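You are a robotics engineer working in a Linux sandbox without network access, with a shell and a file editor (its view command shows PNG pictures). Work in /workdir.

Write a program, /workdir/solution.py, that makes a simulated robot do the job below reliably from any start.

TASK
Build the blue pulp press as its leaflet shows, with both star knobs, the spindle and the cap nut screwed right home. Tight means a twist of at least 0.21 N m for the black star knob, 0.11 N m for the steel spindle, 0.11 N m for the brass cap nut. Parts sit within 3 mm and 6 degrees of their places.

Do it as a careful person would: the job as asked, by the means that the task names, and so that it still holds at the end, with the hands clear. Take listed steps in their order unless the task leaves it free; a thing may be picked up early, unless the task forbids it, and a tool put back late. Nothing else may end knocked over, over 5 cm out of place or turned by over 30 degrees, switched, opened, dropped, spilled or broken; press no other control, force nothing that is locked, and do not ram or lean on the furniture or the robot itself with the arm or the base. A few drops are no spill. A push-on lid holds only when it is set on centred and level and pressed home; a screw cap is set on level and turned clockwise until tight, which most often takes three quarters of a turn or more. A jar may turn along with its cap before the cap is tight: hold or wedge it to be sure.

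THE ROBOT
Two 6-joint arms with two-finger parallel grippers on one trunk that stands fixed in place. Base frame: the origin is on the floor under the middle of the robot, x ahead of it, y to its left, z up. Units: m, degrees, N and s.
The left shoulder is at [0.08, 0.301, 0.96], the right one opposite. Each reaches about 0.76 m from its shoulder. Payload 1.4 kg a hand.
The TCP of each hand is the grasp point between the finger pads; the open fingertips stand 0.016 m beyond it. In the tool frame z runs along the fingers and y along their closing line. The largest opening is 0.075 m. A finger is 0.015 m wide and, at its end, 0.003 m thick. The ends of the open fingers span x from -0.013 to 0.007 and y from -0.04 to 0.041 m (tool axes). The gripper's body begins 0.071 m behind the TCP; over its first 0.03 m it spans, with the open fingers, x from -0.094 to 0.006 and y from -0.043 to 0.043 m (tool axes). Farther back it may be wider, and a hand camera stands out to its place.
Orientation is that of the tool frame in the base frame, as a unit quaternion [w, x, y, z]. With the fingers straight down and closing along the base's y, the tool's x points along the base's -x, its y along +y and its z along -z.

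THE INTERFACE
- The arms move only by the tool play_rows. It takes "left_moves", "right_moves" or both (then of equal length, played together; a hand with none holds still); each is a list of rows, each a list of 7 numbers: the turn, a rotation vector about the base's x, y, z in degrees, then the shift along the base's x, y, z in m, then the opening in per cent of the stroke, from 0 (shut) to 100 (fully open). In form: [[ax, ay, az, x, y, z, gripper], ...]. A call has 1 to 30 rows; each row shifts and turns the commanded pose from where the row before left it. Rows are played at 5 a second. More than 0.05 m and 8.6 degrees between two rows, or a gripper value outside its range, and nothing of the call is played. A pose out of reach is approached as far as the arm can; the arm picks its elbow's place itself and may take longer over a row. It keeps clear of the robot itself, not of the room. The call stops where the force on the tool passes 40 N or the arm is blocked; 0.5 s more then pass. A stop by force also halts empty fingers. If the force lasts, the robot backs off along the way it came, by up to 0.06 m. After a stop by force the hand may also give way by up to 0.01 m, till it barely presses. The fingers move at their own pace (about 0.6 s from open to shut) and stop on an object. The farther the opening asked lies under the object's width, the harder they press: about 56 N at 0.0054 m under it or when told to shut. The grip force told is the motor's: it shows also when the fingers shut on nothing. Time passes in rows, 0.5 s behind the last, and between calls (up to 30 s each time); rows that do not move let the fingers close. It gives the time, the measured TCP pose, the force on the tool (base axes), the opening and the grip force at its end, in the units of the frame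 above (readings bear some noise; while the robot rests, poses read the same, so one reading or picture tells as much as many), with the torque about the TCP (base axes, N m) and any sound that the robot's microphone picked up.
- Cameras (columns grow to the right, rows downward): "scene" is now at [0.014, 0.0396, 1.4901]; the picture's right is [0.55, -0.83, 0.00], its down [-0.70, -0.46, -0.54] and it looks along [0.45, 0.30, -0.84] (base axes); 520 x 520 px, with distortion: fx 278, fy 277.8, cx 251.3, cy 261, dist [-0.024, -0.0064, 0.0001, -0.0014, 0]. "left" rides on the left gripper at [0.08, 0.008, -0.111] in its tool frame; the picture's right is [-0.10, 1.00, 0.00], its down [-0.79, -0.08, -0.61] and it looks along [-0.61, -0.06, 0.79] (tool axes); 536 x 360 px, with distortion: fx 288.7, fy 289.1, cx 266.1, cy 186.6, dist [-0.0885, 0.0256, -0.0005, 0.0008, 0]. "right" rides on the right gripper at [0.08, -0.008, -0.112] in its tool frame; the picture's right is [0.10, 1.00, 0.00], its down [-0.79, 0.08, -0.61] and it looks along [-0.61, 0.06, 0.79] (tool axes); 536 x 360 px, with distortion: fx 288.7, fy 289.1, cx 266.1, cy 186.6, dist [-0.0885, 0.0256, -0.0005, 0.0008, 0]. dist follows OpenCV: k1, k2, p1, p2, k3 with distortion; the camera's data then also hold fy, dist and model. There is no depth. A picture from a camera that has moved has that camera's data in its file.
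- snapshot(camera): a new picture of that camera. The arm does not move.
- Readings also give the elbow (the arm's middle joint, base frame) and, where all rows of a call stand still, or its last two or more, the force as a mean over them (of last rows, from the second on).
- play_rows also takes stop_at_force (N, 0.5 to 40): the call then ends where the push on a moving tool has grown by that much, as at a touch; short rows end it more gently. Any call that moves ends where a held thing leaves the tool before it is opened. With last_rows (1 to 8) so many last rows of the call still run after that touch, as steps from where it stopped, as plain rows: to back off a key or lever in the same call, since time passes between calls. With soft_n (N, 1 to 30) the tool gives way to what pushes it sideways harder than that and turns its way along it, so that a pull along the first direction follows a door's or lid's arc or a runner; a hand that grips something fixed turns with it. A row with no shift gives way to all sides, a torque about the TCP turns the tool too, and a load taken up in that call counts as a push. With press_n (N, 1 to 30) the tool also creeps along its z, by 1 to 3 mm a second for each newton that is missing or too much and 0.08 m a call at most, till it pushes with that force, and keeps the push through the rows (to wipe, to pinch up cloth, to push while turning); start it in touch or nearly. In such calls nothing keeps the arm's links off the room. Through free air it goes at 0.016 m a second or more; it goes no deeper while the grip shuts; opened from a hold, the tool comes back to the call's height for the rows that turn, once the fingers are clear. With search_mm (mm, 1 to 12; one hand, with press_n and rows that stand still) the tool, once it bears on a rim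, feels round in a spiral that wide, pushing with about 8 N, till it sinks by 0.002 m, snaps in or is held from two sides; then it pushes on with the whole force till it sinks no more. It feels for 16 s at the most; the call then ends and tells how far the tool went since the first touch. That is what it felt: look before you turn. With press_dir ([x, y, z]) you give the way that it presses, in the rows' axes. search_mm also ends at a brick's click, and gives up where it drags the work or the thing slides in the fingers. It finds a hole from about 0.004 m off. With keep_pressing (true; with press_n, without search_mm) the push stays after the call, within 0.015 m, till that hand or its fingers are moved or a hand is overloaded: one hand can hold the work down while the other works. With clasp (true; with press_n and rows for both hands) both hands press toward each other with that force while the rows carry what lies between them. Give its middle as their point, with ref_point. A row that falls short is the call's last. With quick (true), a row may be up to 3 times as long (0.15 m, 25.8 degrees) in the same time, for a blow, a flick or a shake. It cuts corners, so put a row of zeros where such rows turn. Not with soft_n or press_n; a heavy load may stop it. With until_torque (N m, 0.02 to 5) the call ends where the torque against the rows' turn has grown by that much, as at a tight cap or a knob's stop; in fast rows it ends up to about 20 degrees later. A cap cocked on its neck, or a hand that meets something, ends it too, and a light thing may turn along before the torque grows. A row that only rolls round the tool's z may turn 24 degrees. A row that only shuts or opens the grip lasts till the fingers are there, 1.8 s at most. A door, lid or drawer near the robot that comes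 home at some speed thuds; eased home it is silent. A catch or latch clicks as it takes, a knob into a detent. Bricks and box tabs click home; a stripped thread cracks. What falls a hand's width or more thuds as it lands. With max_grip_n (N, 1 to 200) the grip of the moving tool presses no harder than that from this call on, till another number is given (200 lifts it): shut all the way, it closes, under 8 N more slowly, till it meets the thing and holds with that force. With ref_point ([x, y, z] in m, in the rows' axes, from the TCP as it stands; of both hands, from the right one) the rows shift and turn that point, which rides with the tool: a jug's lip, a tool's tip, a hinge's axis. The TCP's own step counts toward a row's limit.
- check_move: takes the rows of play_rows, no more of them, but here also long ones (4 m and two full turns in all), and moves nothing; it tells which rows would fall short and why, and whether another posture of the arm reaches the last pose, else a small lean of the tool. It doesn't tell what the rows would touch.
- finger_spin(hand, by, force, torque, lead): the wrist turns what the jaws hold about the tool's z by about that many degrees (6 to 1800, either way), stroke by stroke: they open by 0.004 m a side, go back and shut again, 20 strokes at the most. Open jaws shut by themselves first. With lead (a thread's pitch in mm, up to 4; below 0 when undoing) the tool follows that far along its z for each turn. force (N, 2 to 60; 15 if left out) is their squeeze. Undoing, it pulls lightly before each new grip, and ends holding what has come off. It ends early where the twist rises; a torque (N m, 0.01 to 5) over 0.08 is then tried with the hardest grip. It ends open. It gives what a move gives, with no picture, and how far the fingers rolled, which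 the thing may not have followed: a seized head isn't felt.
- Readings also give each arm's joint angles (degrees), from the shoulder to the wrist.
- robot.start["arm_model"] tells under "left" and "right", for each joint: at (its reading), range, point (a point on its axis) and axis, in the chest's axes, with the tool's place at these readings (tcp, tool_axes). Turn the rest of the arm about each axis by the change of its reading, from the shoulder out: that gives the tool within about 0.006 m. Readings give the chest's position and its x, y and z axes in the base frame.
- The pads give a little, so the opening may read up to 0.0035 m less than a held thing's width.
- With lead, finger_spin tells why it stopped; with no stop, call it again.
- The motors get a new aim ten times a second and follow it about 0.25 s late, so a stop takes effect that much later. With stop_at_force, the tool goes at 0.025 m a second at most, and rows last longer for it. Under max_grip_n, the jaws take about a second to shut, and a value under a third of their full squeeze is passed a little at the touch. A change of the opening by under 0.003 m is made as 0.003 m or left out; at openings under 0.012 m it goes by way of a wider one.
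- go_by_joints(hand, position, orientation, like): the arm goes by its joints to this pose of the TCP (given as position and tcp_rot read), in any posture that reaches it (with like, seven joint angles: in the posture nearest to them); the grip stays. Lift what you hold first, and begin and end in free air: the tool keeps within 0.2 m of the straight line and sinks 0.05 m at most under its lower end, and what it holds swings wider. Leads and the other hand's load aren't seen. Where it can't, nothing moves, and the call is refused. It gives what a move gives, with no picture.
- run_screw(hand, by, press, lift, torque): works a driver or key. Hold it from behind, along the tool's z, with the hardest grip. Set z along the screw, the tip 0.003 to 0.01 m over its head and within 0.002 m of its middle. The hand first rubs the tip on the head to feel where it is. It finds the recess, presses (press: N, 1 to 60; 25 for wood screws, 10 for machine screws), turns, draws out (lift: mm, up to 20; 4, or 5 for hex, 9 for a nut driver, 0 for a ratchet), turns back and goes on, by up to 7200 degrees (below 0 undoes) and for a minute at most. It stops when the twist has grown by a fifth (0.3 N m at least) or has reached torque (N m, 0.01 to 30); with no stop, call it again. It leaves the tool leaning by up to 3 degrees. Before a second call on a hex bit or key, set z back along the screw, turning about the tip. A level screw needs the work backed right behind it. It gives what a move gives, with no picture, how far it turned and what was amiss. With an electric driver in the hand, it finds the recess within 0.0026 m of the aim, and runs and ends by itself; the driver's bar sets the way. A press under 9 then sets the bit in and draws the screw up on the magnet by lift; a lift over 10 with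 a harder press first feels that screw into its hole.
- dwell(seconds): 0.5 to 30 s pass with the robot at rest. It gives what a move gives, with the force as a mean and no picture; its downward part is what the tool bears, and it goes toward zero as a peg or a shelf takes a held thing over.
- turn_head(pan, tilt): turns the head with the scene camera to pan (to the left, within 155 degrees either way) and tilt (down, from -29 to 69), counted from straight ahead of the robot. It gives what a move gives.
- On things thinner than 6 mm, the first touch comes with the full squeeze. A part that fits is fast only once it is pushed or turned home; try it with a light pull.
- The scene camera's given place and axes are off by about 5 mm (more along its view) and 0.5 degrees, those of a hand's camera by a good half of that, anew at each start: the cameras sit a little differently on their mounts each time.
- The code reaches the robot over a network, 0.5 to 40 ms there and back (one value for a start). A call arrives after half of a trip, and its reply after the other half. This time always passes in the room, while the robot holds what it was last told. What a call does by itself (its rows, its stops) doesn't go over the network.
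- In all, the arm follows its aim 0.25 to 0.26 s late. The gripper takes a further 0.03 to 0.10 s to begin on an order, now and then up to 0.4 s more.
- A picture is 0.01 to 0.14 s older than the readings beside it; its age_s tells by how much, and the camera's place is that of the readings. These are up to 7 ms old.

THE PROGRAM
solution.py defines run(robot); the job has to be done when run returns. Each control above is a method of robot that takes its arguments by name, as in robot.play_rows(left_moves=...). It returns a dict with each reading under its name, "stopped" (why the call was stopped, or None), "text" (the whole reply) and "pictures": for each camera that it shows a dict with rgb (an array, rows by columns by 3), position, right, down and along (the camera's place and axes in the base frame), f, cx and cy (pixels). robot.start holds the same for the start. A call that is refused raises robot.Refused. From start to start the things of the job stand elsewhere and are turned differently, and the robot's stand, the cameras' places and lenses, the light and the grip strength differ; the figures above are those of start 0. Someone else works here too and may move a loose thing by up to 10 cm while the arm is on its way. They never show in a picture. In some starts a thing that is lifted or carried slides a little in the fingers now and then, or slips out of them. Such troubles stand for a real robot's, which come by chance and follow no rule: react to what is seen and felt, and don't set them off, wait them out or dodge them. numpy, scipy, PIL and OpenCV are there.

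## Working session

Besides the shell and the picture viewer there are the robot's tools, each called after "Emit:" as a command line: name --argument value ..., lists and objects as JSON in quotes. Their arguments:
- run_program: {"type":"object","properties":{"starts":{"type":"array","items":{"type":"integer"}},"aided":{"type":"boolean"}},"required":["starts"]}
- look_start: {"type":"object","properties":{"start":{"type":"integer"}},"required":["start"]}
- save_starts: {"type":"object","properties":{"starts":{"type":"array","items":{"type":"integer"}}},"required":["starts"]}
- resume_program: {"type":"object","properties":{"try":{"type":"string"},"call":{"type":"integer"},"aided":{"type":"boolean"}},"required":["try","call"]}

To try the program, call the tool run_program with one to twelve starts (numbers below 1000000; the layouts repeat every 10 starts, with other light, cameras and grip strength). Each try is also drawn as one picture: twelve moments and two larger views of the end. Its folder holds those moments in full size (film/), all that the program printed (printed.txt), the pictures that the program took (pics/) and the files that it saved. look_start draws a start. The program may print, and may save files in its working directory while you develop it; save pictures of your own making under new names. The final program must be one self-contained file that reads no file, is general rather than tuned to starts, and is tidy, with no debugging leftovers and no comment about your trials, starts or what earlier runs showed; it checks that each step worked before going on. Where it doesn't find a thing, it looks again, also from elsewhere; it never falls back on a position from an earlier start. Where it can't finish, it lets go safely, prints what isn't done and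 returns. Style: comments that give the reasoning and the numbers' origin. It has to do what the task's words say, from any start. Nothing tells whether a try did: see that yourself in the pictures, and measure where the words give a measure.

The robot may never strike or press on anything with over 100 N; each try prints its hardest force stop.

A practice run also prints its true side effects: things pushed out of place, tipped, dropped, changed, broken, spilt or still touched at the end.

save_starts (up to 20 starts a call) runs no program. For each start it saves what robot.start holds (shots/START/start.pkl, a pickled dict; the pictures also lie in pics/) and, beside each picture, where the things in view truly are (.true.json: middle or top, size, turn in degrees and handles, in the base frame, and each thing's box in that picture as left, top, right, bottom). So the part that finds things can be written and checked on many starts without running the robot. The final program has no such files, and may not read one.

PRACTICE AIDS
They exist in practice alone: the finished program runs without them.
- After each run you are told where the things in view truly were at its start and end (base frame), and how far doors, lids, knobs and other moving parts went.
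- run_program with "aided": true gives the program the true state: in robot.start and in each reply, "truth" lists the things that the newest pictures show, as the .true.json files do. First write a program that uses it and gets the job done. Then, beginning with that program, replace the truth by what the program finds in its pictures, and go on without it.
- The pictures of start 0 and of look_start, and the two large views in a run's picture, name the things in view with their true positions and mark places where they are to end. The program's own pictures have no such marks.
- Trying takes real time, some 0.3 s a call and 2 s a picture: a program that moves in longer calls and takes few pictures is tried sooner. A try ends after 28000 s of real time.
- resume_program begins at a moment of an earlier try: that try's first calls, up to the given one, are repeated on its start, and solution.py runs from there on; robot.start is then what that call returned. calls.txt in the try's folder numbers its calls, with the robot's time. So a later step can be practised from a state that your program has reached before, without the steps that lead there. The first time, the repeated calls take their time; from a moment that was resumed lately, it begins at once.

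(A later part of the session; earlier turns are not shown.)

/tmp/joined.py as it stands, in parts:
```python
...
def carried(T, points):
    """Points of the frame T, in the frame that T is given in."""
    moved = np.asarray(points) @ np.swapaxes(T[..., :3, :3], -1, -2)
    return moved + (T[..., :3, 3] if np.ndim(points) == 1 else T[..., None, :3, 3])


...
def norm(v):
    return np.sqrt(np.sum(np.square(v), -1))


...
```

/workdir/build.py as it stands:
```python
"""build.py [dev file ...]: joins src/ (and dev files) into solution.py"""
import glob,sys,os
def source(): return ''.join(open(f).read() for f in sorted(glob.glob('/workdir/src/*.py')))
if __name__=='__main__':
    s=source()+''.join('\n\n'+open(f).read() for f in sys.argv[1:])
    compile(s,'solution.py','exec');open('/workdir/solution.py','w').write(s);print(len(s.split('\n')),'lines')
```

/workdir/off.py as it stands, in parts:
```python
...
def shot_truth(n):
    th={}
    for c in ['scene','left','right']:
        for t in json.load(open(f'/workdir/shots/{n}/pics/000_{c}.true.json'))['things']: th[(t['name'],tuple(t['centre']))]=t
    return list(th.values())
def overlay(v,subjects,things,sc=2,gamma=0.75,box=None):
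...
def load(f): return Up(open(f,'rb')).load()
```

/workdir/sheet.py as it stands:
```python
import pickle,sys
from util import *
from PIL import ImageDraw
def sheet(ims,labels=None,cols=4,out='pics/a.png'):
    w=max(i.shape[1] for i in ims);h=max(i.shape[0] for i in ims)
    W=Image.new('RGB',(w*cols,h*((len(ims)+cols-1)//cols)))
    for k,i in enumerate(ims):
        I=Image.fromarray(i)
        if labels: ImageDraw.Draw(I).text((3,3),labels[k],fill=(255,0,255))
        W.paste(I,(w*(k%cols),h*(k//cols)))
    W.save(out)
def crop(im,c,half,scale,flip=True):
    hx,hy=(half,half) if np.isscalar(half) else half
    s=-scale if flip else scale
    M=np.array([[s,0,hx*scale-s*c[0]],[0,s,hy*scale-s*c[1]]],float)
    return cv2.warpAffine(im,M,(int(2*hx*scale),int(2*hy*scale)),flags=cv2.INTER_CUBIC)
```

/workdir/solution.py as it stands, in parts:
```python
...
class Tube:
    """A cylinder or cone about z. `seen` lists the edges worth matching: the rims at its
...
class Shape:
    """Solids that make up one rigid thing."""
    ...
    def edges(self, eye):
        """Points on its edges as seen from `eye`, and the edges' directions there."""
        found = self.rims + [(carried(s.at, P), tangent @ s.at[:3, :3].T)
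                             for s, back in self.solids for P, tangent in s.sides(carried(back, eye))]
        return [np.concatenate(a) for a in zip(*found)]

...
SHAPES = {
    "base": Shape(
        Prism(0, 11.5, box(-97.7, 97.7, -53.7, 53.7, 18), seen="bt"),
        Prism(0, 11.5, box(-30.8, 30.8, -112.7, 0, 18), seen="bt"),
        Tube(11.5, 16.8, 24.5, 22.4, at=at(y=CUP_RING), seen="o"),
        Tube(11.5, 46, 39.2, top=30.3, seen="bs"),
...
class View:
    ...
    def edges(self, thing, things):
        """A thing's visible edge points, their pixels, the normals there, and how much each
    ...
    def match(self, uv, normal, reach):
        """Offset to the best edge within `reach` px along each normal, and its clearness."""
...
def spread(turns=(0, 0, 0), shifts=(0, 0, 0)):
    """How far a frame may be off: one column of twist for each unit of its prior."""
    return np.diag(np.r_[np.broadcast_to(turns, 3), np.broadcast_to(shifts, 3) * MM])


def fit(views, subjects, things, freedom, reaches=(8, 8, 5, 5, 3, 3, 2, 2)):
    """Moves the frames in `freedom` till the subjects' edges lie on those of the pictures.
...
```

Emit:
run_program --starts '[20,21,22,23,24,25,26,27,28,29]' --aided true

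```text
start 20: the program ran to its end; ended at 161 s after 57 calls; force stops 0; side effects: none; picture: runs/019_start20/film.png
truly, at the start (base frame, m): steel juice dish middle [0.208, 0.415, 0.751], turned -49.0 degrees; white drain disc middle [0.268, 0.284, 0.747], turned -45.0 degrees; steel press basket middle [0.422, 0.522, 0.77], turned -129.0 degrees; wooden ram middle [0.294, 0.58, 0.77], turned 126.0 degrees; steel pillar middle [0.435, 0.216, 0.78], turned 61.0 degrees; steel pillar middle [0.475, 0.473, 0.78], turned -34.0 degrees; blue yoke middle [0.39, 0.174, 0.751], turned 125.0 degrees; red hand wheel middle [0.521, 0.064, 0.752], turned -29.0 degrees; black star knob middle [0.639, 0.194, 0.75], turned 64.0 degrees; black star knob middle [0.547, 0.185, 0.75], turned -79.0 degrees; steel spindle middle [0.571, 0.36, 0.755], turned 88.0 degrees; brass cap nut middle [0.647, 0.305, 0.75], turned 17.0 degrees; blue press base middle [0.389, 0.361, 0.828], turned -45.0 degrees; wooden parts holder middle [0.52, 0.265, 0.763], turned -45.0 degrees; yellow bottle middle [0.102, 0.611, 0.78], turned -44.0 degrees; orange bottle middle [0.051, 0.56, 0.78], turned -58.0 degrees
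truly, at the end (base frame, m): white drip cup middle [0.15, 0.497, 0.756], turned 153.0 degrees; white drain disc middle [0.268, 0.284, 0.747], turned -45.0 degrees; steel press basket middle [0.422, 0.522, 0.77], turned -129.0 degrees; wooden ram middle [0.294, 0.58, 0.77], turned 126.0 degrees; steel pillar middle [0.435, 0.216, 0.78], turned 61.0 degrees; blue yoke middle [0.39, 0.174, 0.751], turned 125.0 degrees; red hand wheel middle [0.521, 0.064, 0.752], turned -29.0 degrees; black star knob middle [0.639, 0.194, 0.75], turned 64.0 degrees; black star knob middle [0.547, 0.185, 0.75], turned -79.0 degrees; steel spindle middle [0.571, 0.36, 0.755], turned 88.0 degrees; brass cap nut middle [0.647, 0.305, 0.75], turned 17.0 degrees; wooden parts holder middle [0.52, 0.265, 0.763], turned -45.0 degrees; leaflet middle [0.681, 0.504, 0.873], turned -40.0 degrees; blue press base middle [0.389, 0.361, 0.828], turned -45.0 degrees

start 21: the program ran to its end; ended at 159 s after 55 calls; force stops 0; side effects: none; picture: runs/019_start21/film.png
truly, at the start (base frame, m): white drip cup middle [0.524, 0.176, 0.756], turned -126.0 degrees; steel juice dish middle [0.348, 0.139, 0.751], turned -38.0 degrees; white drain disc middle [0.341, -0.029, 0.747], turned -80.0 degrees; steel press basket middle [0.488, 0.05, 0.77], turned -118.0 degrees; wooden ram middle [0.61, 0.119, 0.77], turned 91.0 degrees; steel pillar middle [0.632, -0.111, 0.78], turned 50.0 degrees; blue yoke middle [0.32, -0.203, 0.751], turned 100.0 degrees; red hand wheel middle [0.376, -0.469, 0.752], turned -169.0 degrees; black star knob middle [0.388, -0.346, 0.75], turned -22.0 degrees; steel spindle middle [0.615, -0.276, 0.755], turned 53.0 degrees; brass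 cap nut middle [0.52, -0.344, 0.75], turned -54.0 degrees; green bottle middle [0.346, 0.324, 0.78], turned -110.0 degrees; purple bottle middle [0.418, 0.324, 0.78], turned -96.0 degrees; brown carton back bottom flap middle [0.364, 0.48, 0.751], turned to 0.0 degrees (shut 90.0, open 0.0); orange bottle middle [0.382, 0.26, 0.78], turned -103.0 degrees; yellow bottle middle [0.454, 0.26, 0.78], turned -89.0 degrees
truly, at the end (base frame, m): white drip cup middle [0.524, 0.176, 0.756], turned -126.0 degrees; steel juice dish middle [0.348, 0.139, 0.751], turned -38.0 degrees; white drain disc middle [0.341, -0.029, 0.747], turned -80.0 degrees; steel press basket middle [0.488, 0.05, 0.77], turned -118.0 degrees; wooden ram middle [0.61, 0.119, 0.77], turned 91.0 degrees; steel pillar middle [0.632, -0.111, 0.78], turned 50.0 degrees; blue yoke middle [0.32, -0.203, 0.751], turned 100.0 degrees; red hand wheel middle [0.376, -0.469, 0.752], turned -169.0 degrees; black star knob middle [0.388, -0.346, 0.75], turned -22.0 degrees; black star knob middle [0.617, -0.459, 0.75], turned -128.0 degrees; steel spindle middle [0.615, -0.276, 0.755], turned 53.0 degrees; brass cap nut middle [0.52, -0.344, 0.75], turned -54.0 degrees; wooden parts holder middle [0.511, -0.273, 0.763], turned -91.0 degrees; blue press base middle [0.481, -0.12, 0.828], turned -90.0 degrees; green bottle middle [0.346, 0.324, 0.78], turned -110.0 degrees; leaflet middle [0.789, -0.062, 0.873], turned -85.0 degrees
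truly, parts that move: brown carton back bottom flap turns from 90 (shut) to 0 (open) degrees: 0 at the start, 0 to 0 on the way, 0 at the end

start 22: the program ran to its end; ended at 181 s after 64 calls; force stops 0; side effects: none; picture: runs/019_start22/film.png
truly, at the start (base frame, m): white drip cup middle [0.532, 0.23, 0.756], turned 104.0 degrees; steel juice dish middle [0.408, 0.15, 0.751], turned -176.0 degrees; white drain disc middle [0.369, -0.002, 0.747], turned 88.0 degrees; steel press basket middle [0.513, 0.135, 0.77], turned -82.0 degrees; wooden ram middle [0.627, 0.131, 0.77], turned 153.0 degrees; steel pillar middle [0.533, -0.422, 0.78], turned -94.0 degrees; steel pillar middle [0.614, -0.318, 0.78], turned -168.0 degrees; blue yoke middle [0.395, -0.187, 0.751], turned -83.0 degrees; red hand wheel middle [0.423, -0.383, 0.752], turned 37.0 degrees; black star knob middle [0.476, -0.293, 0.75], turned 96.0 degrees; black star knob middle [0.537, -0.294, 0.75], turned -72.0 degrees; steel spindle middle [0.74, -0.087, 0.754], turned 140.0 degrees; brass cap nut middle [0.61, -0.364, 0.75], turned 51.0 degrees; wooden parts holder middle [0.555, -0.23, 0.763], turned -90.0 degrees; orange bottle middle [0.432, 0.31, 0.78], turned -103.0 degrees; blue press base middle [0.531, -0.07, 0.828], turned -90.0 degrees
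truly, at the end (base frame, m): white drip cup middle [0.532, 0.23, 0.756], turned 104.0 degrees; steel juice dish middle [0.408, 0.15, 0.751], turned -176.0 degrees; white drain disc middle [0.369, -0.002, 0.747], turned 88.0 degrees; steel press basket middle [0.513, 0.135, 0.77], turned -82.0 degrees; wooden ram middle [0.627, 0.131, 0.77], turned 153.0 degrees; steel pillar middle [0.533, -0.422, 0.78], turned -94.0 degrees; steel pillar middle [0.614, -0.318, 0.78], turned -168.0 degrees; blue yoke middle [0.395, -0.187, 0.751], turned -83.0 degrees; red hand wheel middle [0.423, -0.383, 0.752], turned 37.0 degrees; black star knob middle [0.476, -0.293, 0.75], turned 96.0 degrees; black star knob middle [0.537, -0.294, 0.75], turned -72.0 degrees; steel spindle middle [0.74, -0.087, 0.754], turned 140.0 degrees; brass cap nut middle [0.61, -0.364, 0.75], turned 51.0 degrees; yellow bottle middle [0.504, 0.31, 0.78], turned -89.0 degrees; pink bottle middle [0.576, 0.31, 0.78], turned -75.0 degrees; orange bottle middle [0.432, 0.31, 0.78], turned -103.0 degrees

start 23: the program ran to its end; ended at 160 s after 56 calls; force stops 0; side effects: none; picture: runs/019_start23/film.png
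truly, at the start (base frame, m): white drip cup middle [0.509, 0.188, 0.756], turned -80.0 degrees; steel juice dish middle [0.394, 0.116, 0.751], turned -161.0 degrees; white drain disc middle [0.34, -0.103, 0.747], turned -6.0 degrees; steel press basket middle [0.524, 0.086, 0.77], turned -90.0 degrees; wooden ram middle [0.626, 0.243, 0.77], turned -139.0 degrees; steel pillar middle [0.349, -0.176, 0.78], turned -95.0 degrees; steel pillar middle [0.61, -0.304, 0.78], turned 170.0 degrees; blue yoke middle [0.353, -0.386, 0.751], turned -87.0 degrees; red hand wheel middle [0.661, -0.38, 0.752], turned -15.0 degrees; black star knob middle [0.412, -0.342, 0.75], turned -84.0 degrees; black star knob middle [0.497, -0.388, 0.75], turned -163.0 degrees; steel spindle middle [0.522, -0.238, 0.762], turned 27.0 degrees; brass cap nut middle [0.48, -0.458, 0.75], turned -127.0 degrees; green bottle middle [0.346, 0.374, 0.78], turned -110.0 degrees; orange bottle middle [0.382, 0.31, 0.78], turned -103.0 degrees; purple bottle middle [0.418, 0.374, 0.78], turned -96.0 degrees
truly, at the end (base frame, m): white drip cup middle [0.509, 0.188, 0.756], turned -80.0 degrees; steel juice dish middle [0.394, 0.116, 0.751], turned -161.0 degrees; white drain disc middle [0.34, -0.103, 0.747], turned -6.0 degrees; steel press basket middle [0.524, 0.086, 0.77], turned -90.0 degrees; wooden ram middle [0.626, 0.243, 0.77], turned -139.0 degrees; steel pillar middle [0.349, -0.176, 0.78], turned -95.0 degrees; steel pillar middle [0.61, -0.304, 0.78], turned 170.0 degrees; blue yoke middle [0.353, -0.386, 0.751], turned -87.0 degrees; red hand wheel middle [0.661, -0.38, 0.752], turned -15.0 degrees; black star knob middle [0.412, -0.342, 0.75], turned -84.0 degrees; black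 star knob middle [0.497, -0.388, 0.75], turned -163.0 degrees; steel spindle middle [0.522, -0.238, 0.762], turned 27.0 degrees; brass cap nut middle [0.48, -0.458, 0.75], turned -127.0 degrees; wooden parts holder middle [0.505, -0.23, 0.763], turned -90.0 degrees; blue press base middle [0.481, -0.07, 0.828], turned -90.0 degrees; green bottle middle [0.346, 0.374, 0.78], turned -110.0 degrees

start 24: the program ran to its end; ended at 153 s after 55 calls; force stops 0; side effects: none; picture: runs/019_start24/film.png
truly, at the start (base frame, m): white drip cup middle [0.674, 0.211, 0.756], turned 176.0 degrees; steel juice dish middle [0.354, 0.253, 0.751], turned -7.0 degrees; white drain disc middle [0.393, 0.135, 0.747], turned -108.0 degrees; steel press basket middle [0.499, 0.167, 0.77], turned -115.0 degrees; wooden ram middle [0.623, 0.124, 0.77], turned -59.0 degrees; steel pillar middle [0.375, -0.267, 0.78], turned -172.0 degrees; steel pillar middle [0.54, -0.283, 0.78], turned 89.0 degrees; blue yoke middle [0.353, -0.122, 0.751], turned -93.0 degrees; red hand wheel middle [0.378, -0.354, 0.752], turned 112.0 degrees; black star knob middle [0.467, -0.241, 0.75], turned -179.0 degrees; black star knob middle [0.573, -0.385, 0.75], turned -144.0 degrees; steel spindle middle [0.628, -0.234, 0.755], turned 86.0 degrees; brass cap nut middle [0.634, -0.331, 0.75], turned -14.0 degrees; green bottle middle [0.346, 0.424, 0.78], turned -110.0 degrees; orange bottle middle [0.382, 0.36, 0.78], turned -103.0 degrees; purple bottle middle [0.418, 0.424, 0.78], turned -96.0 degrees
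truly, at the end (base frame, m): white drip cup middle [0.674, 0.211, 0.756], turned 176.0 degrees; steel juice dish middle [0.354, 0.253, 0.751], turned -7.0 degrees; white drain disc middle [0.393, 0.135, 0.747], turned -108.0 degrees; steel press basket middle [0.499, 0.167, 0.77], turned -115.0 degrees; wooden ram middle [0.623, 0.124, 0.77], turned -59.0 degrees; steel pillar middle [0.375, -0.267, 0.78], turned -172.0 degrees; steel pillar middle [0.54, -0.283, 0.78], turned 89.0 degrees; blue yoke middle [0.353, -0.122, 0.751], turned -93.0 degrees; red hand wheel middle [0.378, -0.354, 0.752], turned 112.0 degrees; black star knob middle [0.467, -0.241, 0.75], turned -179.0 degrees; black star knob middle [0.573, -0.385, 0.75], turned -144.0 degrees; steel spindle middle [0.628, -0.234, 0.755], turned 86.0 degrees; brass cap nut middle [0.634, -0.331, 0.75], turned -14.0 degrees; wooden parts holder middle [0.505, -0.18, 0.763], turned -90.0 degrees; leaflet middle [0.815, -0.039, 0.873], turned -89.0 degrees; blue press base middle [0.481, -0.02, 0.828], turned -90.0 degrees

start 25: the program ran to its end; ended at 157 s after 54 calls; force stops 0; side effects: none; picture: runs/019_start25/film.png
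truly, at the start (base frame, m): white drip cup middle [0.451, 0.283, 0.756], turned 4.0 degrees; steel juice dish middle [0.402, 0.171, 0.751], turned 62.0 degrees; white drain disc middle [0.33, 0.027, 0.747], turned -89.0 degrees; steel press basket middle [0.582, 0.152, 0.77], turned -3.0 degrees; wooden ram middle [0.608, 0.273, 0.77], turned -44.0 degrees; steel pillar middle [0.402, -0.148, 0.78], turned -43.0 degrees; steel pillar middle [0.627, -0.054, 0.78], turned -95.0 degrees; blue yoke middle [0.335, -0.122, 0.751], turned -83.0 degrees; red hand wheel middle [0.369, -0.343, 0.752], turned -61.0 degrees; black star knob middle [0.458, -0.258, 0.75], turned 3.0 degrees; black star knob middle [0.53, -0.29, 0.75], turned 30.0 degrees; steel spindle middle [0.63, -0.213, 0.755], turned -85.0 degrees; brass cap nut middle [0.538, -0.375, 0.75], turned 37.0 degrees; blue press base middle [0.481, -0.02, 0.828], turned -90.0 degrees; orange bottle middle [0.382, 0.36, 0.78], turned -103.0 degrees; yellow bottle middle [0.454, 0.36, 0.78], turned -89.0 degrees
truly, at the end (base frame, m): white drip cup middle [0.451, 0.283, 0.756], turned 4.0 degrees; steel juice dish middle [0.402, 0.171, 0.751], turned 62.0 degrees; white drain disc middle [0.33, 0.027, 0.747], turned -89.0 degrees; steel press basket middle [0.582, 0.152, 0.77], turned -3.0 degrees; wooden ram middle [0.608, 0.273, 0.77], turned -44.0 degrees; steel pillar middle [0.402, -0.148, 0.78], turned -43.0 degrees; steel pillar middle [0.627, -0.054, 0.78], turned -95.0 degrees; blue yoke middle [0.335, -0.122, 0.751], turned -83.0 degrees; red hand wheel middle [0.369, -0.343, 0.752], turned -61.0 degrees; black star knob middle [0.458, -0.258, 0.75], turned 3.0 degrees; black star knob middle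 [0.53, -0.29, 0.75], turned 30.0 degrees; steel spindle middle [0.63, -0.213, 0.755], turned -85.0 degrees; brass cap nut middle [0.538, -0.375, 0.75], turned 37.0 degrees; wooden parts holder middle [0.505, -0.18, 0.763], turned -90.0 degrees; blue press base middle [0.481, -0.02, 0.828], turned -90.0 degrees; orange bottle middle [0.382, 0.36, 0.78], turned -103.0 degrees

start 26: the program ran to its end; ended at 162 s after 58 calls; force stops 0; side effects: none; picture: runs/019_start26/film.png
truly, at the start (base frame, m): white drip cup middle [0.401, 0.273, 0.756], turned -165.0 degrees; steel juice dish middle [0.397, 0.395, 0.751], turned 168.0 degrees; white drain disc middle [0.327, 0.187, 0.747], turned -89.0 degrees; steel press basket middle [0.511, 0.287, 0.77], turned -93.0 degrees; wooden ram middle [0.535, 0.427, 0.77], turned -176.0 degrees; steel pillar middle [0.647, 0.128, 0.78], turned -80.0 degrees; steel pillar middle [0.346, -0.144, 0.78], turned -25.0 degrees; blue yoke middle [0.346, 0.008, 0.751], turned -92.0 degrees; red hand wheel middle [0.6, -0.221, 0.752], turned -80.0 degrees; black star knob middle [0.403, -0.233, 0.75], turned 136.0 degrees; black star knob middle [0.566, -0.134, 0.75], turned -120.0 degrees; steel spindle middle [0.635, -0.06, 0.755], turned 172.0 degrees; brass cap nut middle [0.642, -0.129, 0.75], turned 169.0 degrees; blue press base middle [0.481, 0.13, 0.828], turned -90.0 degrees; wooden parts holder middle [0.463, -0.041, 0.763], turned -81.0 degrees; orange bottle middle [0.382, 0.51, 0.78], turned -103.0 degrees
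truly, at the end (base frame, m): white drip cup middle [0.401, 0.273, 0.756], turned -165.0 degrees; steel juice dish middle [0.397, 0.395, 0.751], turned 168.0 degrees; white drain disc middle [0.327, 0.187, 0.747], turned -89.0 degrees; steel press basket middle [0.511, 0.287, 0.77], turned -93.0 degrees; wooden ram middle [0.535, 0.427, 0.77], turned -176.0 degrees; steel pillar middle [0.647, 0.128, 0.78], turned -80.0 degrees; steel pillar middle [0.346, -0.144, 0.78], turned -25.0 degrees; blue yoke middle [0.346, 0.008, 0.751], turned -92.0 degrees; red hand wheel middle [0.6, -0.221, 0.752], turned -80.0 degrees; black star knob middle [0.403, -0.233, 0.75], turned 136.0 degrees; black star knob middle [0.566, -0.134, 0.75], turned -120.0 degrees; steel spindle middle [0.651, -0.063, 0.755], turned -8.0 degrees; brass cap nut middle [0.642, -0.129, 0.75], turned 169.0 degrees; blue press base middle [0.481, 0.13, 0.828], turned -90.0 degrees; orange bottle middle [0.382, 0.51, 0.78], turned -103.0 degrees; yellow bottle middle [0.454, 0.51, 0.78], turned -89.0 degrees

start 27: the program ran to its end; ended at 152 s after 54 calls; force stops 0; side effects: none; picture: runs/019_start27/film.png
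truly, at the start (base frame, m): white drip cup middle [0.656, 0.257, 0.756], turned 130.0 degrees; steel juice dish middle [0.338, 0.242, 0.751], turned -132.0 degrees; white drain disc middle [0.345, 0.086, 0.747], turned -115.0 degrees; steel press basket middle [0.476, 0.185, 0.77], turned -167.0 degrees; wooden ram middle [0.512, 0.308, 0.77], turned 81.0 degrees; steel pillar middle [0.503, -0.17, 0.78], turned 39.0 degrees; steel pillar middle [0.597, 0.052, 0.78], turned -100.0 degrees; blue yoke middle [0.329, -0.063, 0.751], turned -91.0 degrees; red hand wheel middle [0.364, -0.28, 0.752], turned -97.0 degrees; black star knob middle [0.468, -0.343, 0.75], turned -132.0 degrees; black star knob middle [0.488, -0.278, 0.75], turned -18.0 degrees; steel spindle middle [0.608, -0.123, 0.755], turned -104.0 degrees; brass cap nut middle [0.485, -0.216, 0.75], turned 117.0 degrees; blue press base middle [0.481, 0.03, 0.828], turned -90.0 degrees; wooden parts holder middle [0.505, -0.13, 0.763], turned -90.0 degrees; orange bottle middle [0.382, 0.41, 0.78], turned -103.0 degrees
truly, at the end (base frame, m): white drip cup middle [0.656, 0.257, 0.756], turned 130.0 degrees; steel juice dish middle [0.338, 0.242, 0.751], turned -132.0 degrees; white drain disc middle [0.345, 0.086, 0.747], turned -115.0 degrees; steel press basket middle [0.476, 0.185, 0.77], turned -167.0 degrees; wooden ram middle [0.512, 0.308, 0.77], turned 81.0 degrees; steel pillar middle [0.503, -0.17, 0.78], turned 39.0 degrees; steel pillar middle [0.597, 0.052, 0.78], turned -100.0 degrees; blue yoke middle [0.329, -0.063, 0.751], turned -91.0 degrees; red hand wheel middle [0.364, -0.28, 0.752], turned -97.0 degrees; black star knob middle [0.468, -0.343, 0.75], turned -132.0 degrees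; black star knob middle [0.488, -0.278, 0.75], turned -18.0 degrees; steel spindle middle [0.608, -0.123, 0.755], turned -104.0 degrees; brass cap nut middle [0.485, -0.216, 0.75], turned 117.0 degrees; wooden parts holder middle [0.505, -0.13, 0.763], turned -90.0 degrees; blue press base middle [0.481, 0.03, 0.828], turned -90.0 degrees; leaflet middle [0.747, -0.069, 0.873], turned -90.0 degrees

start 28: the program ran to its end; ended at 162 s after 57 calls; force stops 0; side effects: none; picture: runs/019_start28/film.png
truly, at the start (base frame, m): white drip cup middle [0.582, 0.022, 0.756], turned 13.0 degrees; steel juice dish middle [0.399, 0.115, 0.751], turned 80.0 degrees; white drain disc middle [0.388, 0.001, 0.747], turned -82.0 degrees; steel press basket middle [0.538, 0.128, 0.77], turned 45.0 degrees; wooden ram middle [0.691, 0.187, 0.77], turned -34.0 degrees; steel pillar middle [0.418, -0.176, 0.78], turned -103.0 degrees; steel pillar middle [0.355, -0.125, 0.78], turned 2.0 degrees; blue yoke middle [0.358, -0.315, 0.751], turned 83.0 degrees; red hand wheel middle [0.464, -0.47, 0.752], turned -127.0 degrees; black star knob middle [0.483, -0.368, 0.75], turned -20.0 degrees; black star knob middle [0.447, -0.289, 0.75], turned 84.0 degrees; steel spindle middle [0.661, -0.271, 0.755], turned -5.0 degrees; green bottle middle [0.396, 0.324, 0.78], turned -110.0 degrees; brown carton back bottom flap middle [0.414, 0.48, 0.751], turned to 0.0 degrees (shut 90.0, open 0.0); purple bottle middle [0.468, 0.324, 0.78], turned -96.0 degrees; orange bottle middle [0.432, 0.26, 0.78], turned -103.0 degrees
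truly, at the end (base frame, m): white drip cup middle [0.582, 0.022, 0.756], turned 13.0 degrees; steel juice dish middle [0.399, 0.115, 0.751], turned 80.0 degrees; white drain disc middle [0.388, 0.001, 0.747], turned -82.0 degrees; steel press basket middle [0.538, 0.128, 0.77], turned 45.0 degrees; wooden ram middle [0.691, 0.187, 0.77], turned -34.0 degrees; steel pillar middle [0.418, -0.176, 0.78], turned -103.0 degrees; steel pillar middle [0.355, -0.125, 0.78], turned 2.0 degrees; blue yoke middle [0.358, -0.315, 0.751], turned 83.0 degrees; red hand wheel middle [0.464, -0.47, 0.752], turned -127.0 degrees; black star knob middle [0.483, -0.368, 0.75], turned -20.0 degrees; black star knob middle [0.447, -0.289, 0.75], turned 84.0 degrees; steel spindle middle [0.661, -0.271, 0.755], turned -5.0 degrees; brass cap nut middle [0.62, -0.405, 0.75], turned -128.0 degrees; blue press base middle [0.531, -0.12, 0.828], turned -90.0 degrees; pink bottle middle [0.576, 0.26, 0.78], turned -75.0 degrees; yellow bottle middle [0.504, 0.26, 0.78], turned -89.0 degrees
truly, parts that move: brown carton back bottom flap turns from 90 (shut) to 0 (open) degrees: 0 at the start, 0 to 0 on the way, 0 at the end

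start 29: the program ran to its end; ended at 174 s after 63 calls; force stops 0; side effects: none; picture: runs/019_start29/film.png
truly, at the start (base frame, m): white drip cup middle [0.505, 0.437, 0.756], turned -136.0 degrees; steel juice dish middle [0.265, 0.357, 0.751], turned -67.0 degrees; white drain disc middle [0.307, 0.243, 0.747], turned -42.0 degrees; steel press basket middle [0.378, 0.435, 0.77], turned -45.0 degrees; wooden ram middle [0.34, 0.568, 0.77], turned -36.0 degrees; steel pillar middle [0.444, 0.048, 0.78], turned 75.0 degrees; steel pillar middle [0.328, 0.172, 0.78], turned -39.0 degrees; blue yoke middle [0.443, 0.13, 0.751], turned -41.0 degrees; red hand wheel middle [0.783, 0.227, 0.752], turned -94.0 degrees; black star knob middle [0.688, 0.064, 0.75], turned 40.0 degrees; black star knob middle [0.658, 0.298, 0.75], turned -43.0 degrees; steel spindle middle [0.551, 0.193, 0.754], turned -105.0 degrees; brass cap nut middle [0.617, 0.108, 0.75], turned -79.0 degrees; blue press base middle [0.46, 0.29, 0.828], turned -45.0 degrees; purple bottle middle [0.102, 0.56, 0.78], turned -51.0 degrees; green bottle middle [0.051, 0.509, 0.78], turned -65.0 degrees
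truly, at the end (base frame, m): white drip cup middle [0.505, 0.437, 0.756], turned -136.0 degrees; steel juice dish middle [0.265, 0.357, 0.751], turned -67.0 degrees; white drain disc middle [0.307, 0.243, 0.747], turned -42.0 degrees; steel press basket middle [0.378, 0.435, 0.77], turned -45.0 degrees; wooden ram middle [0.34, 0.568, 0.77], turned -36.0 degrees; steel pillar middle [0.444, 0.048, 0.78], turned 75.0 degrees; steel pillar middle [0.328, 0.172, 0.78], turned -39.0 degrees; blue yoke middle [0.443, 0.13, 0.751], turned -41.0 degrees; red hand wheel middle [0.783, 0.227, 0.752], turned -94.0 degrees; black star knob middle [0.688, 0.064, 0.75], turned 40.0 degrees; black star knob middle [0.658, 0.298, 0.75], turned -43.0 degrees; steel spindle middle [0.551, 0.193, 0.754], turned -105.0 degrees; brass cap nut middle [0.617, 0.108, 0.75], turned -79.0 degrees; blue press base middle [0.46, 0.29, 0.828], turned -45.0 degrees; leaflet middle [0.619, 0.555, 0.873], turned -39.0 degrees; wooden parts holder middle [0.577, 0.16, 0.763], turned -47.0 degrees
```

```bash
cd /workdir; tail -12 runs/019_start22/dev.txt | cut -c1-200; for n in 0 1 3 4 5 6 7 8 9; do tail -1 runs/019_start2$n/dev.txt; done; ls runs/019_start22; head -1 runs/019_start22/dev.txt
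```

```text
       ~~~~~~~~~~~~^^^^^^^^^^^^^
  File "solution.py", line 2041, in advance
    self.take(thing, self.carry)
    ~~~~~~~~~^^^^^^^^^^^^^^^^^^^
  File "solution.py", line 1765, in take
    self.surround(arm, thing, grasp, carry.spin, 0.018)
    ~~~~~~~~~~~~~^^^^^^^^^^^^^^^^^^^^^^^^^^^^^^^^^^^^^^
  File "solution.py", line 1759, in surround
    arm.trim(tool(clear), FAIR * [1, 1, 1, 1.5, 1.5, 2], PINCH, 5)
    ~~~~~~~~^^^^^^^^^^^^^^^^^^^^^^^^^^^^^^^^^^^^^^^^^^^^^^^^^^^^^^
TypeError: trim() takes from 3 to 4 positional arguments but 5 were given

== checkpoint survey 57 t 160.9 wall 282 cpu 44 MB 387
== checkpoint survey 55 t 158.7 wall 263 cpu 43 MB 387
== checkpoint survey 56 t 159.8 wall 276 cpu 43 MB 389
== checkpoint survey 55 t 153.1 wall 259 cpu 44 MB 389
== checkpoint survey 54 t 157.2 wall 260 cpu 43 MB 388

== checkpoint survey 54 t 151.7 wall 246 cpu 43 MB 387


calls.txt
close.pkl
dev.txt
film
film.png
log.pkl
my
pics
printed.txt
solution.py
start 22 /workdir/runs/019_start22
```

```bash
cd /workdir && cat > cl.py <<'EOF'
from off import *
name=sys.argv[1];ims=[];lab=[];H=int(sys.argv[2]);sc=int(sys.argv[3])
for n in map(int,sys.argv[4:]):
    L=load('runs/019_start%d/close.pkl'%n);s=L['s'];t=[t for t in s.things if t.name==name][0]
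    for v in L['C'][name]:
        c=carried(t.T,t.shape.centre)
        ims.append(overlay(v,[],[],sc,.9,(c,H)));lab.append('%d d=%.2f'%(n,norm(v.eye-c)))
sheet(ims,lab,int(os.environ.get('C',5)))
EOF
python3 cl.py spindle 72 2 20 21 22 23 24 25 26 27 28 29; cat sh.py
```

```text
"""shape refinement: linearised joint fit of shape params and poses over noted views"""
from off import *
import solution as S
def refine(make,p0,notes,rounds=3,steps=None):
    p=np.array(p0,float);NN=[load(f) for f in notes]
    def setshape(p):
        sh=make(*p)
        for N in NN:
            for t in N['things']:
                if t.name in sh:t.shape=sh[t.name]
        return sh
    def score(p,refit):
        sh=setshape(p);tot=0;n=0
        for N in NN:
            fr={v.camera.parent:spread(.3,2) for v in N['views']};t=N['subjects'][-1]
            fr[t]=spread(2,2) if t.parent is not None else spread((0,0,3),(2,2,.3))
            saved={f:f.local.copy() for f in fr}
            fit(N['views'],N['subjects'],N['things'],fr,(4,3,2,2) if refit else (2,2))
            for v in N['views']:
                for t in N['subjects']:
                    if t.name not in sh:continue
                    P,uv,nn,s=v.edges(t,N['things'])
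                    if len(P):d,w=v.match(uv,nn,2);tot+=s@(np.minimum(3*w,1)*np.exp(-(d/.7)**2));n+=s.sum()
            if not refit:
                for f in fr:f.local=saved[f]
        return tot/n
    for r in range(rounds):
        score(p,1);best=score(p,0);h=[.6,.4,.2,.2][r]
        for i in range(len(p)):
            for sg in(1,-1):
                moved=False
                while True:
                    q=p.copy();q[i]+=sg*h;v=score(q,0)
                    if v>best:best,p,moved=v,q,True
                    else:break
                if moved:break
        print(p,round(best,3),flush=True)
    score(p,1)
    for N in NN:
        t=N['subjects'][-1];print(t.name,lean(t.T).round(1),[u['tilt'] for u in N['truth'] if u['name'].endswith(t.name)],carried(t.local,[0,0,PARTS[t.name].pinch*MM])*1e3)
F=lambda d,ids:['runs/%s/my/%03d.pkl'%(d,i) for i in ids]
if __name__=='__main__':
  if sys.argv[1]=='cup':
    refine(lambda z,r,b,t,h:dict(cup=Shape(Tube(z,h,r,b,top=t),Tube(0,2,19,seen=''))),[1,20.6,19.7,23,32],F('016_start17',[1,2,3,4,5,7]))
    refine(lambda z,r,h,b:dict(knob=Shape(Prism(z,h,rounded([(b*np.sin(a),-b*np.cos(a)) for a in np.radians(range(0,360,72))],16.5-b)),Tube(0,z,r,seen='bs'),Tube(h-.5,h,4,seen='t'))),[7,9,21,11.5],F('017_start17',[2,3,4,7])+F('018_start17',[2,3,5,6]))
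  else:
    def base(rz,rb,tb,tz,tr,rod):return dict(base=Shape(Prism(0, 11.5, box(-97.7, 97.7, -53.7, 53.7, 18), seen="bt"),
        Prism(0, 11.5, box(-30.8, 30.8, -112.7, 0, 18), seen="bt"),Tube(11.5, rz, rb+2.1, rb, at=at(y=CUP_RING), seen="o"),Tube(11.5, 46, 39.2, top=30.3, seen="bs"),Tube(46, 52.5, 46.5, seen=""),Tube(46, tz, tr, tb, seen="btos"),
        *[Tube(11.5, 62, 15.4, top=11.9, at=at(x)) for x in RODS],*[Tube(62, ROD_TOP, rod, at=at(x), seen="ts") for x in RODS]))
    refine(base,[15,22.4,46.3,60.3,51.7,3.85],F('016_start17',[4,5,12,13]))
    refine(lambda r,b,h,sr,sz,sl:dict(dish=Shape(Tube(0,h,r,b,seen="btos"),Tube(0,4,43,seen="t"),Tube(4,13,3,seen="s"),Tube(45,sl,sr,at=at(z=sz)@turn("x",90),seen="ts"))),[46,43,22,6,8,74],F('016_start17',[9,10,11,12,13]))
```

View /workdir/pics/a.png

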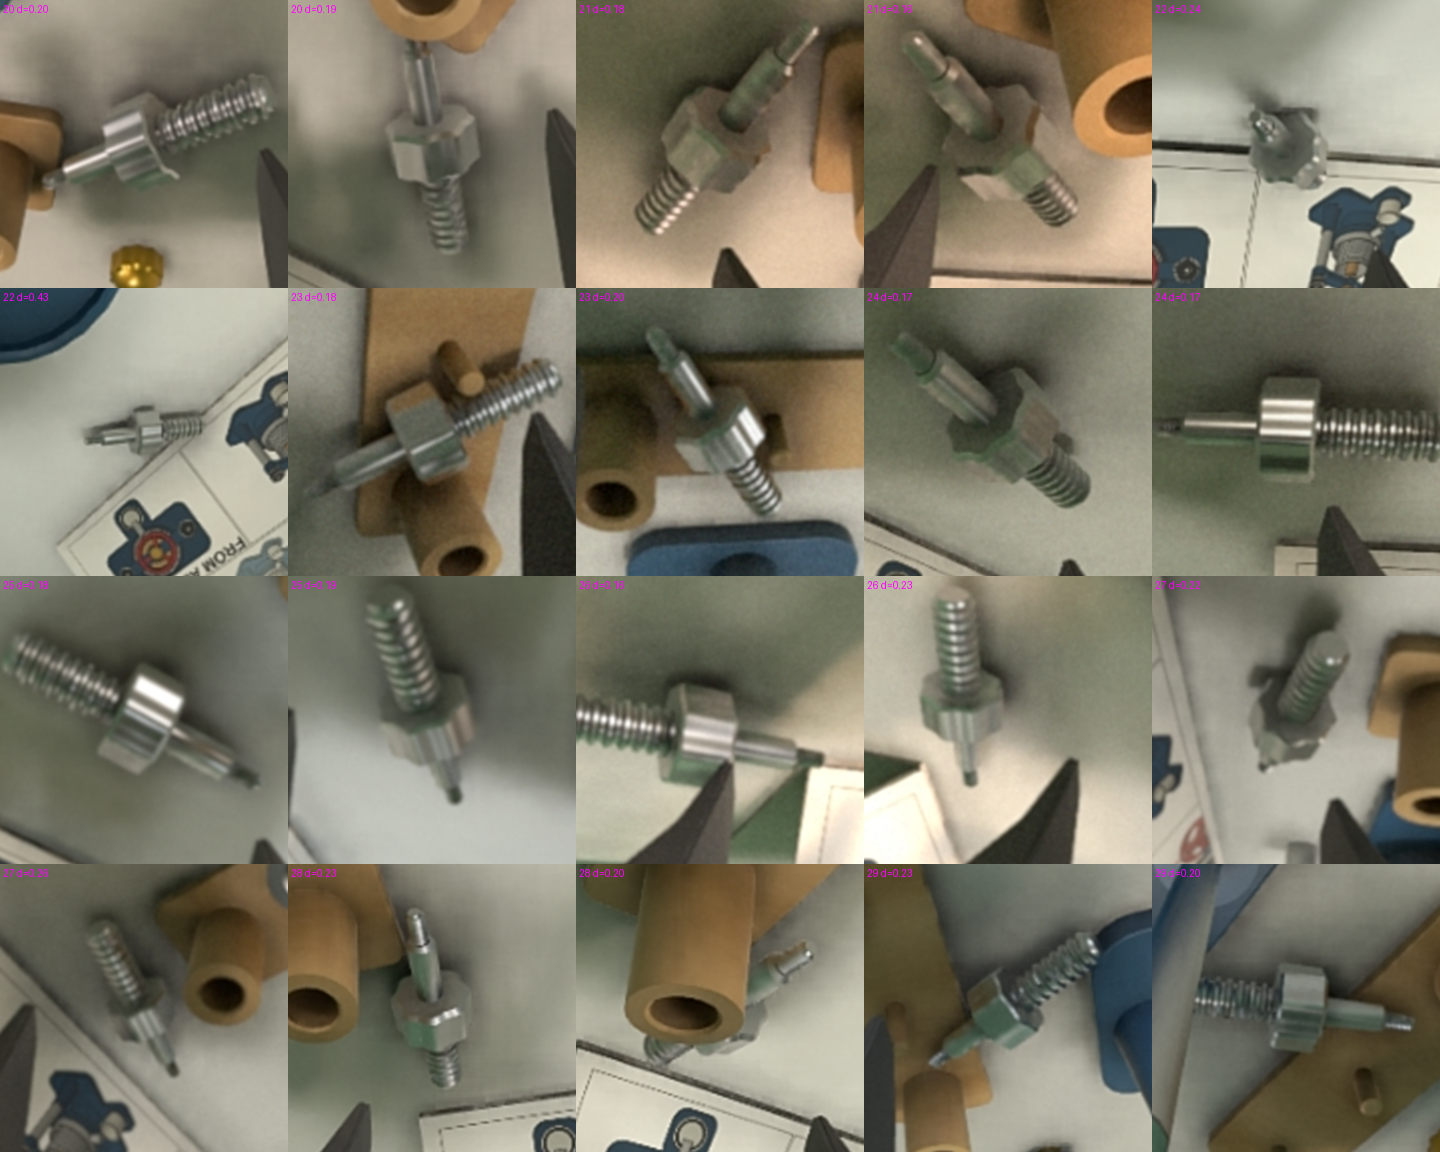

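```bash
cd /workdir && python3 cl.py nut 30 4 20 21 24 25 && cp pics/a.png pics/b.png && C=4 python3 cl.py wheel 80 2 21 22 24 29 && python3 -c "
import cv2,numpy as np
a=cv2.imread('pics/a.png');b=cv2.imread('pics/b.png');w=max(a.shape[1],b.shape[1])
cv2.imwrite('pics/a.png',np.vstack([np.pad(x,((0,0),(0,w-x.shape[1]),(0,0))) for x in(a,b)]))"
```

```text
(no output)
```

View /workdir/pics/a.png

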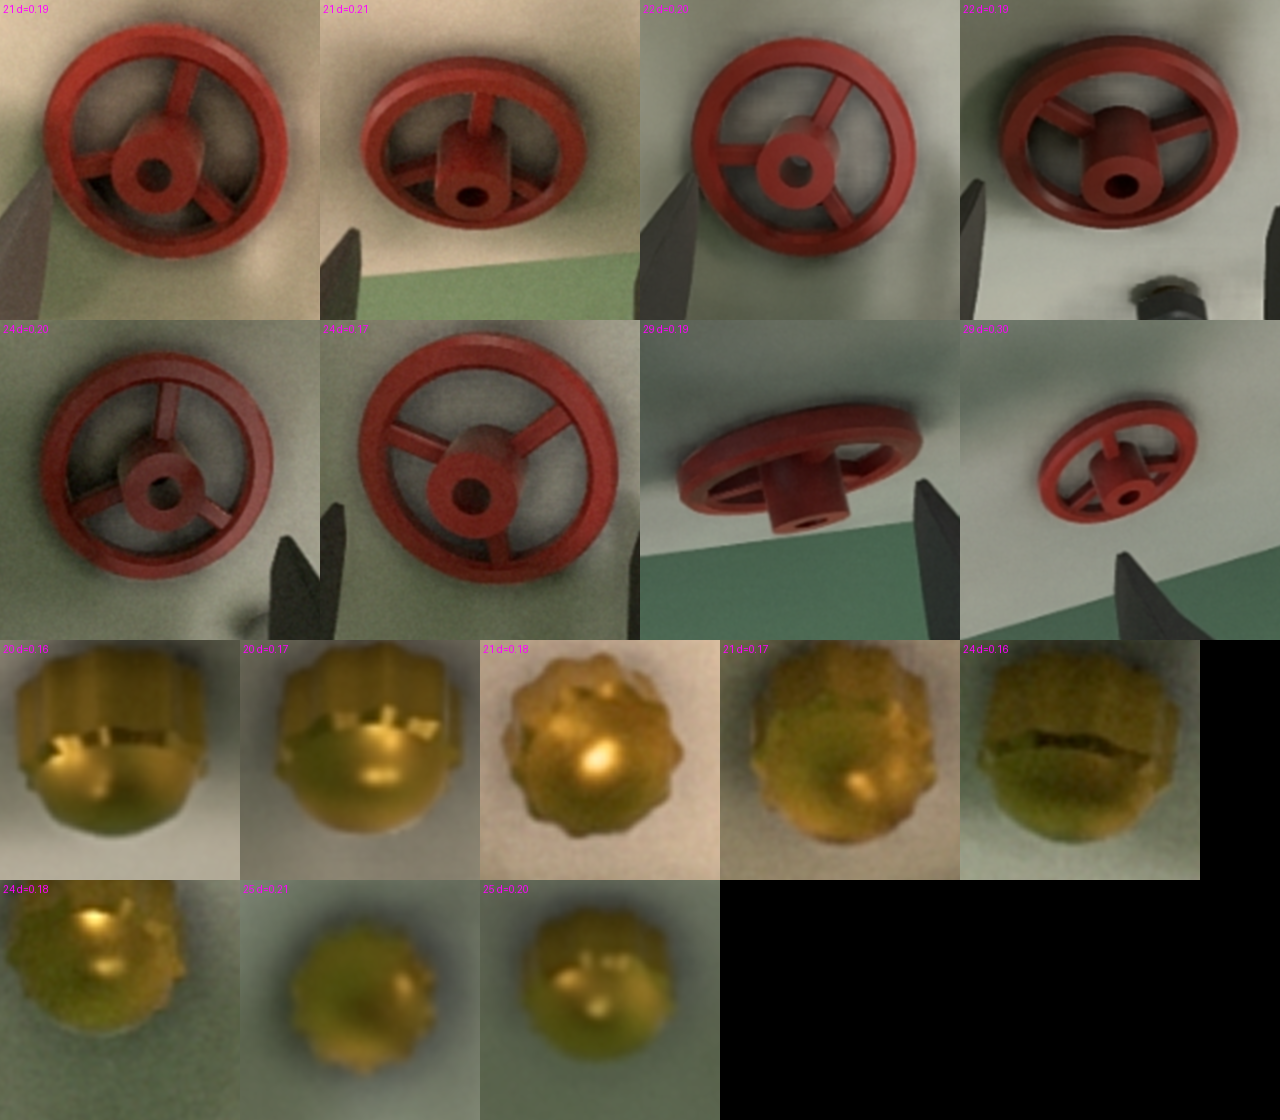

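```bash
cd /workdir && cat > sh2.py <<'EOF'
from off import *
import solution as S
def notes(name,starts):
    NN=[]
    for n in starts:
        L=load('runs/019_start%d/close.pkl'%n);s=L['s'];t=[t for t in s.things if t.name==name][0]
        NN.append(dict(views=L['C'][name],things=s.things,subjects=[t],s=s,n=n))
    return NN
def refine(name,make,p0,NN,rounds=4,free=spread((0,0,3),(2,2,.2))):
    p=np.array(p0,float)
    def score(p,refit):
        sh=make(*p);tot=0;n=0
        for N in NN:
            t=N['subjects'][-1];t.shape=sh
            fr={v.camera.parent:spread(.05,.4) for v in N['views']};fr[t]=free
            saved={f:f.local.copy() for f in fr}
            fit(N['views'],[t],[t],fr,(4,3,2,2) if refit else (2,2))
            for v in N['views']:
                P,uv,nn,s=v.edges(t,N['things'] if refit>5 else [t])
                if len(P):d,w=v.match(uv,nn,2);tot+=s@(np.minimum(3*w,1)*np.exp(-(d/.7)**2));n+=s.sum()
            if not refit:
                for f in fr:f.local=saved[f]
        return tot/n
    for r in range(rounds):
        score(p,1);best=score(p,0);h=[.8,.5,.3,.2][r]
        for i in range(len(p)):
            for sg in(1,-1):
                moved=False
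                while True:
                    q=p.copy();q[i]+=sg*h;v=score(q,0)
                    if v>best:best,p,moved=v,q,True
                    else:break
                if moved:break
        print(p,round(best,3),flush=True)
    score(p,1)
def show(NN,H,sc,C=4):
    ims=[overlay(v,N['subjects'],N['things'],sc,.8,(carried(N['subjects'][0].T,N['subjects'][0].shape.centre),H)) for N in NN for v in N['views']]
    sheet(ims,None,C)
if __name__=='__main__':
  if sys.argv[1]=='wheel':
    NN=notes('wheel',[20,21,22,24,25,27,29])
    refine('wheel',lambda r,b,h,hr,hb,hh,c:Shape(Tube(c,h-c,r,b,seen='bts'),Tube(0,h,r-c,b,seen='o'),Tube(0,hh,hr,hb,seen='tos')),[40,31,8,13,5.4,24,1.5],NN);show(NN[1:3]+NN[-1:],80,3,3)
  if sys.argv[1]=='nut':
    NN=notes('nut',[20,21,22,23,24,25,27,29])
    refine('nut',lambda r,h,r1,r2,r3,h2,h3:Shape(Tube(0,h,r,seen='bs'),Tube(h,h2,r1,top=r2,seen='s'),Tube(h2,h3,r2,top=r3,seen='s')),[12,12,11,9,4,15.5,19.5],NN);show(NN[:4],30,5,4)
EOF
python3 sh2.py wheel && cp pics/a.png pics/b.png && python3 sh2.py nut && python3 -c "
import cv2,numpy as np
a=cv2.imread('pics/a.png');b=cv2.imread('pics/b.png');w=max(a.shape[1],b.shape[1])
cv2.imwrite('pics/a.png',np.vstack([np.pad(x,((0,0),(0,w-x.shape[1]),(0,0))) for x in(a,b)]))"; python3 -c "
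from off import *
print({t['name']:t['size'] for n in (0,2,7) for t in shot_truth(n) if t['name'].split()[-1] in SHAPES})"
```

```text
[40.  31.   8.  13.   5.4 24.   0.7] 0.584
[40.  31.   7.5 13.   5.4 23.5  0.7] 0.605
[40.  31.   7.2 13.   5.4 23.2  0.7] 0.611
[40.  31.   7.  13.2  5.4 23.2  0.5] 0.621
[12.8 12.8 11.   9.   3.2 15.5 19.5] 0.577
[12.8 12.3 11.   9.   3.2 15.5 19.5] 0.609
[12.8 12.  11.3  9.   3.2 15.8 19.5] 0.623
[12.8 12.  11.1  9.   3.  15.8 19.5] 0.637
{'white drip cup': [0.046, 0.046, 0.032], 'steel juice dish': [0.092, 0.12, 0.022], 'white drain disc': [0.058, 0.058, 0.014], 'steel press basket': [0.068, 0.068, 0.06], 'wooden ram': [0.06, 0.06, 0.06], 'steel pillar': [0.02, 0.02, 0.08], 'blue yoke': [0.18, 0.036, 0.022], 'red hand wheel': [0.08, 0.08, 0.024], 'black star knob': [0.033, 0.033, 0.021], 'steel spindle': [0.029, 0.029, 0.086], 'brass cap nut': [0.025, 0.025, 0.02], 'blue press base': [0.196, 0.167, 0.176], 'wooden parts holder': [0.052, 0.15, 0.047]}
```

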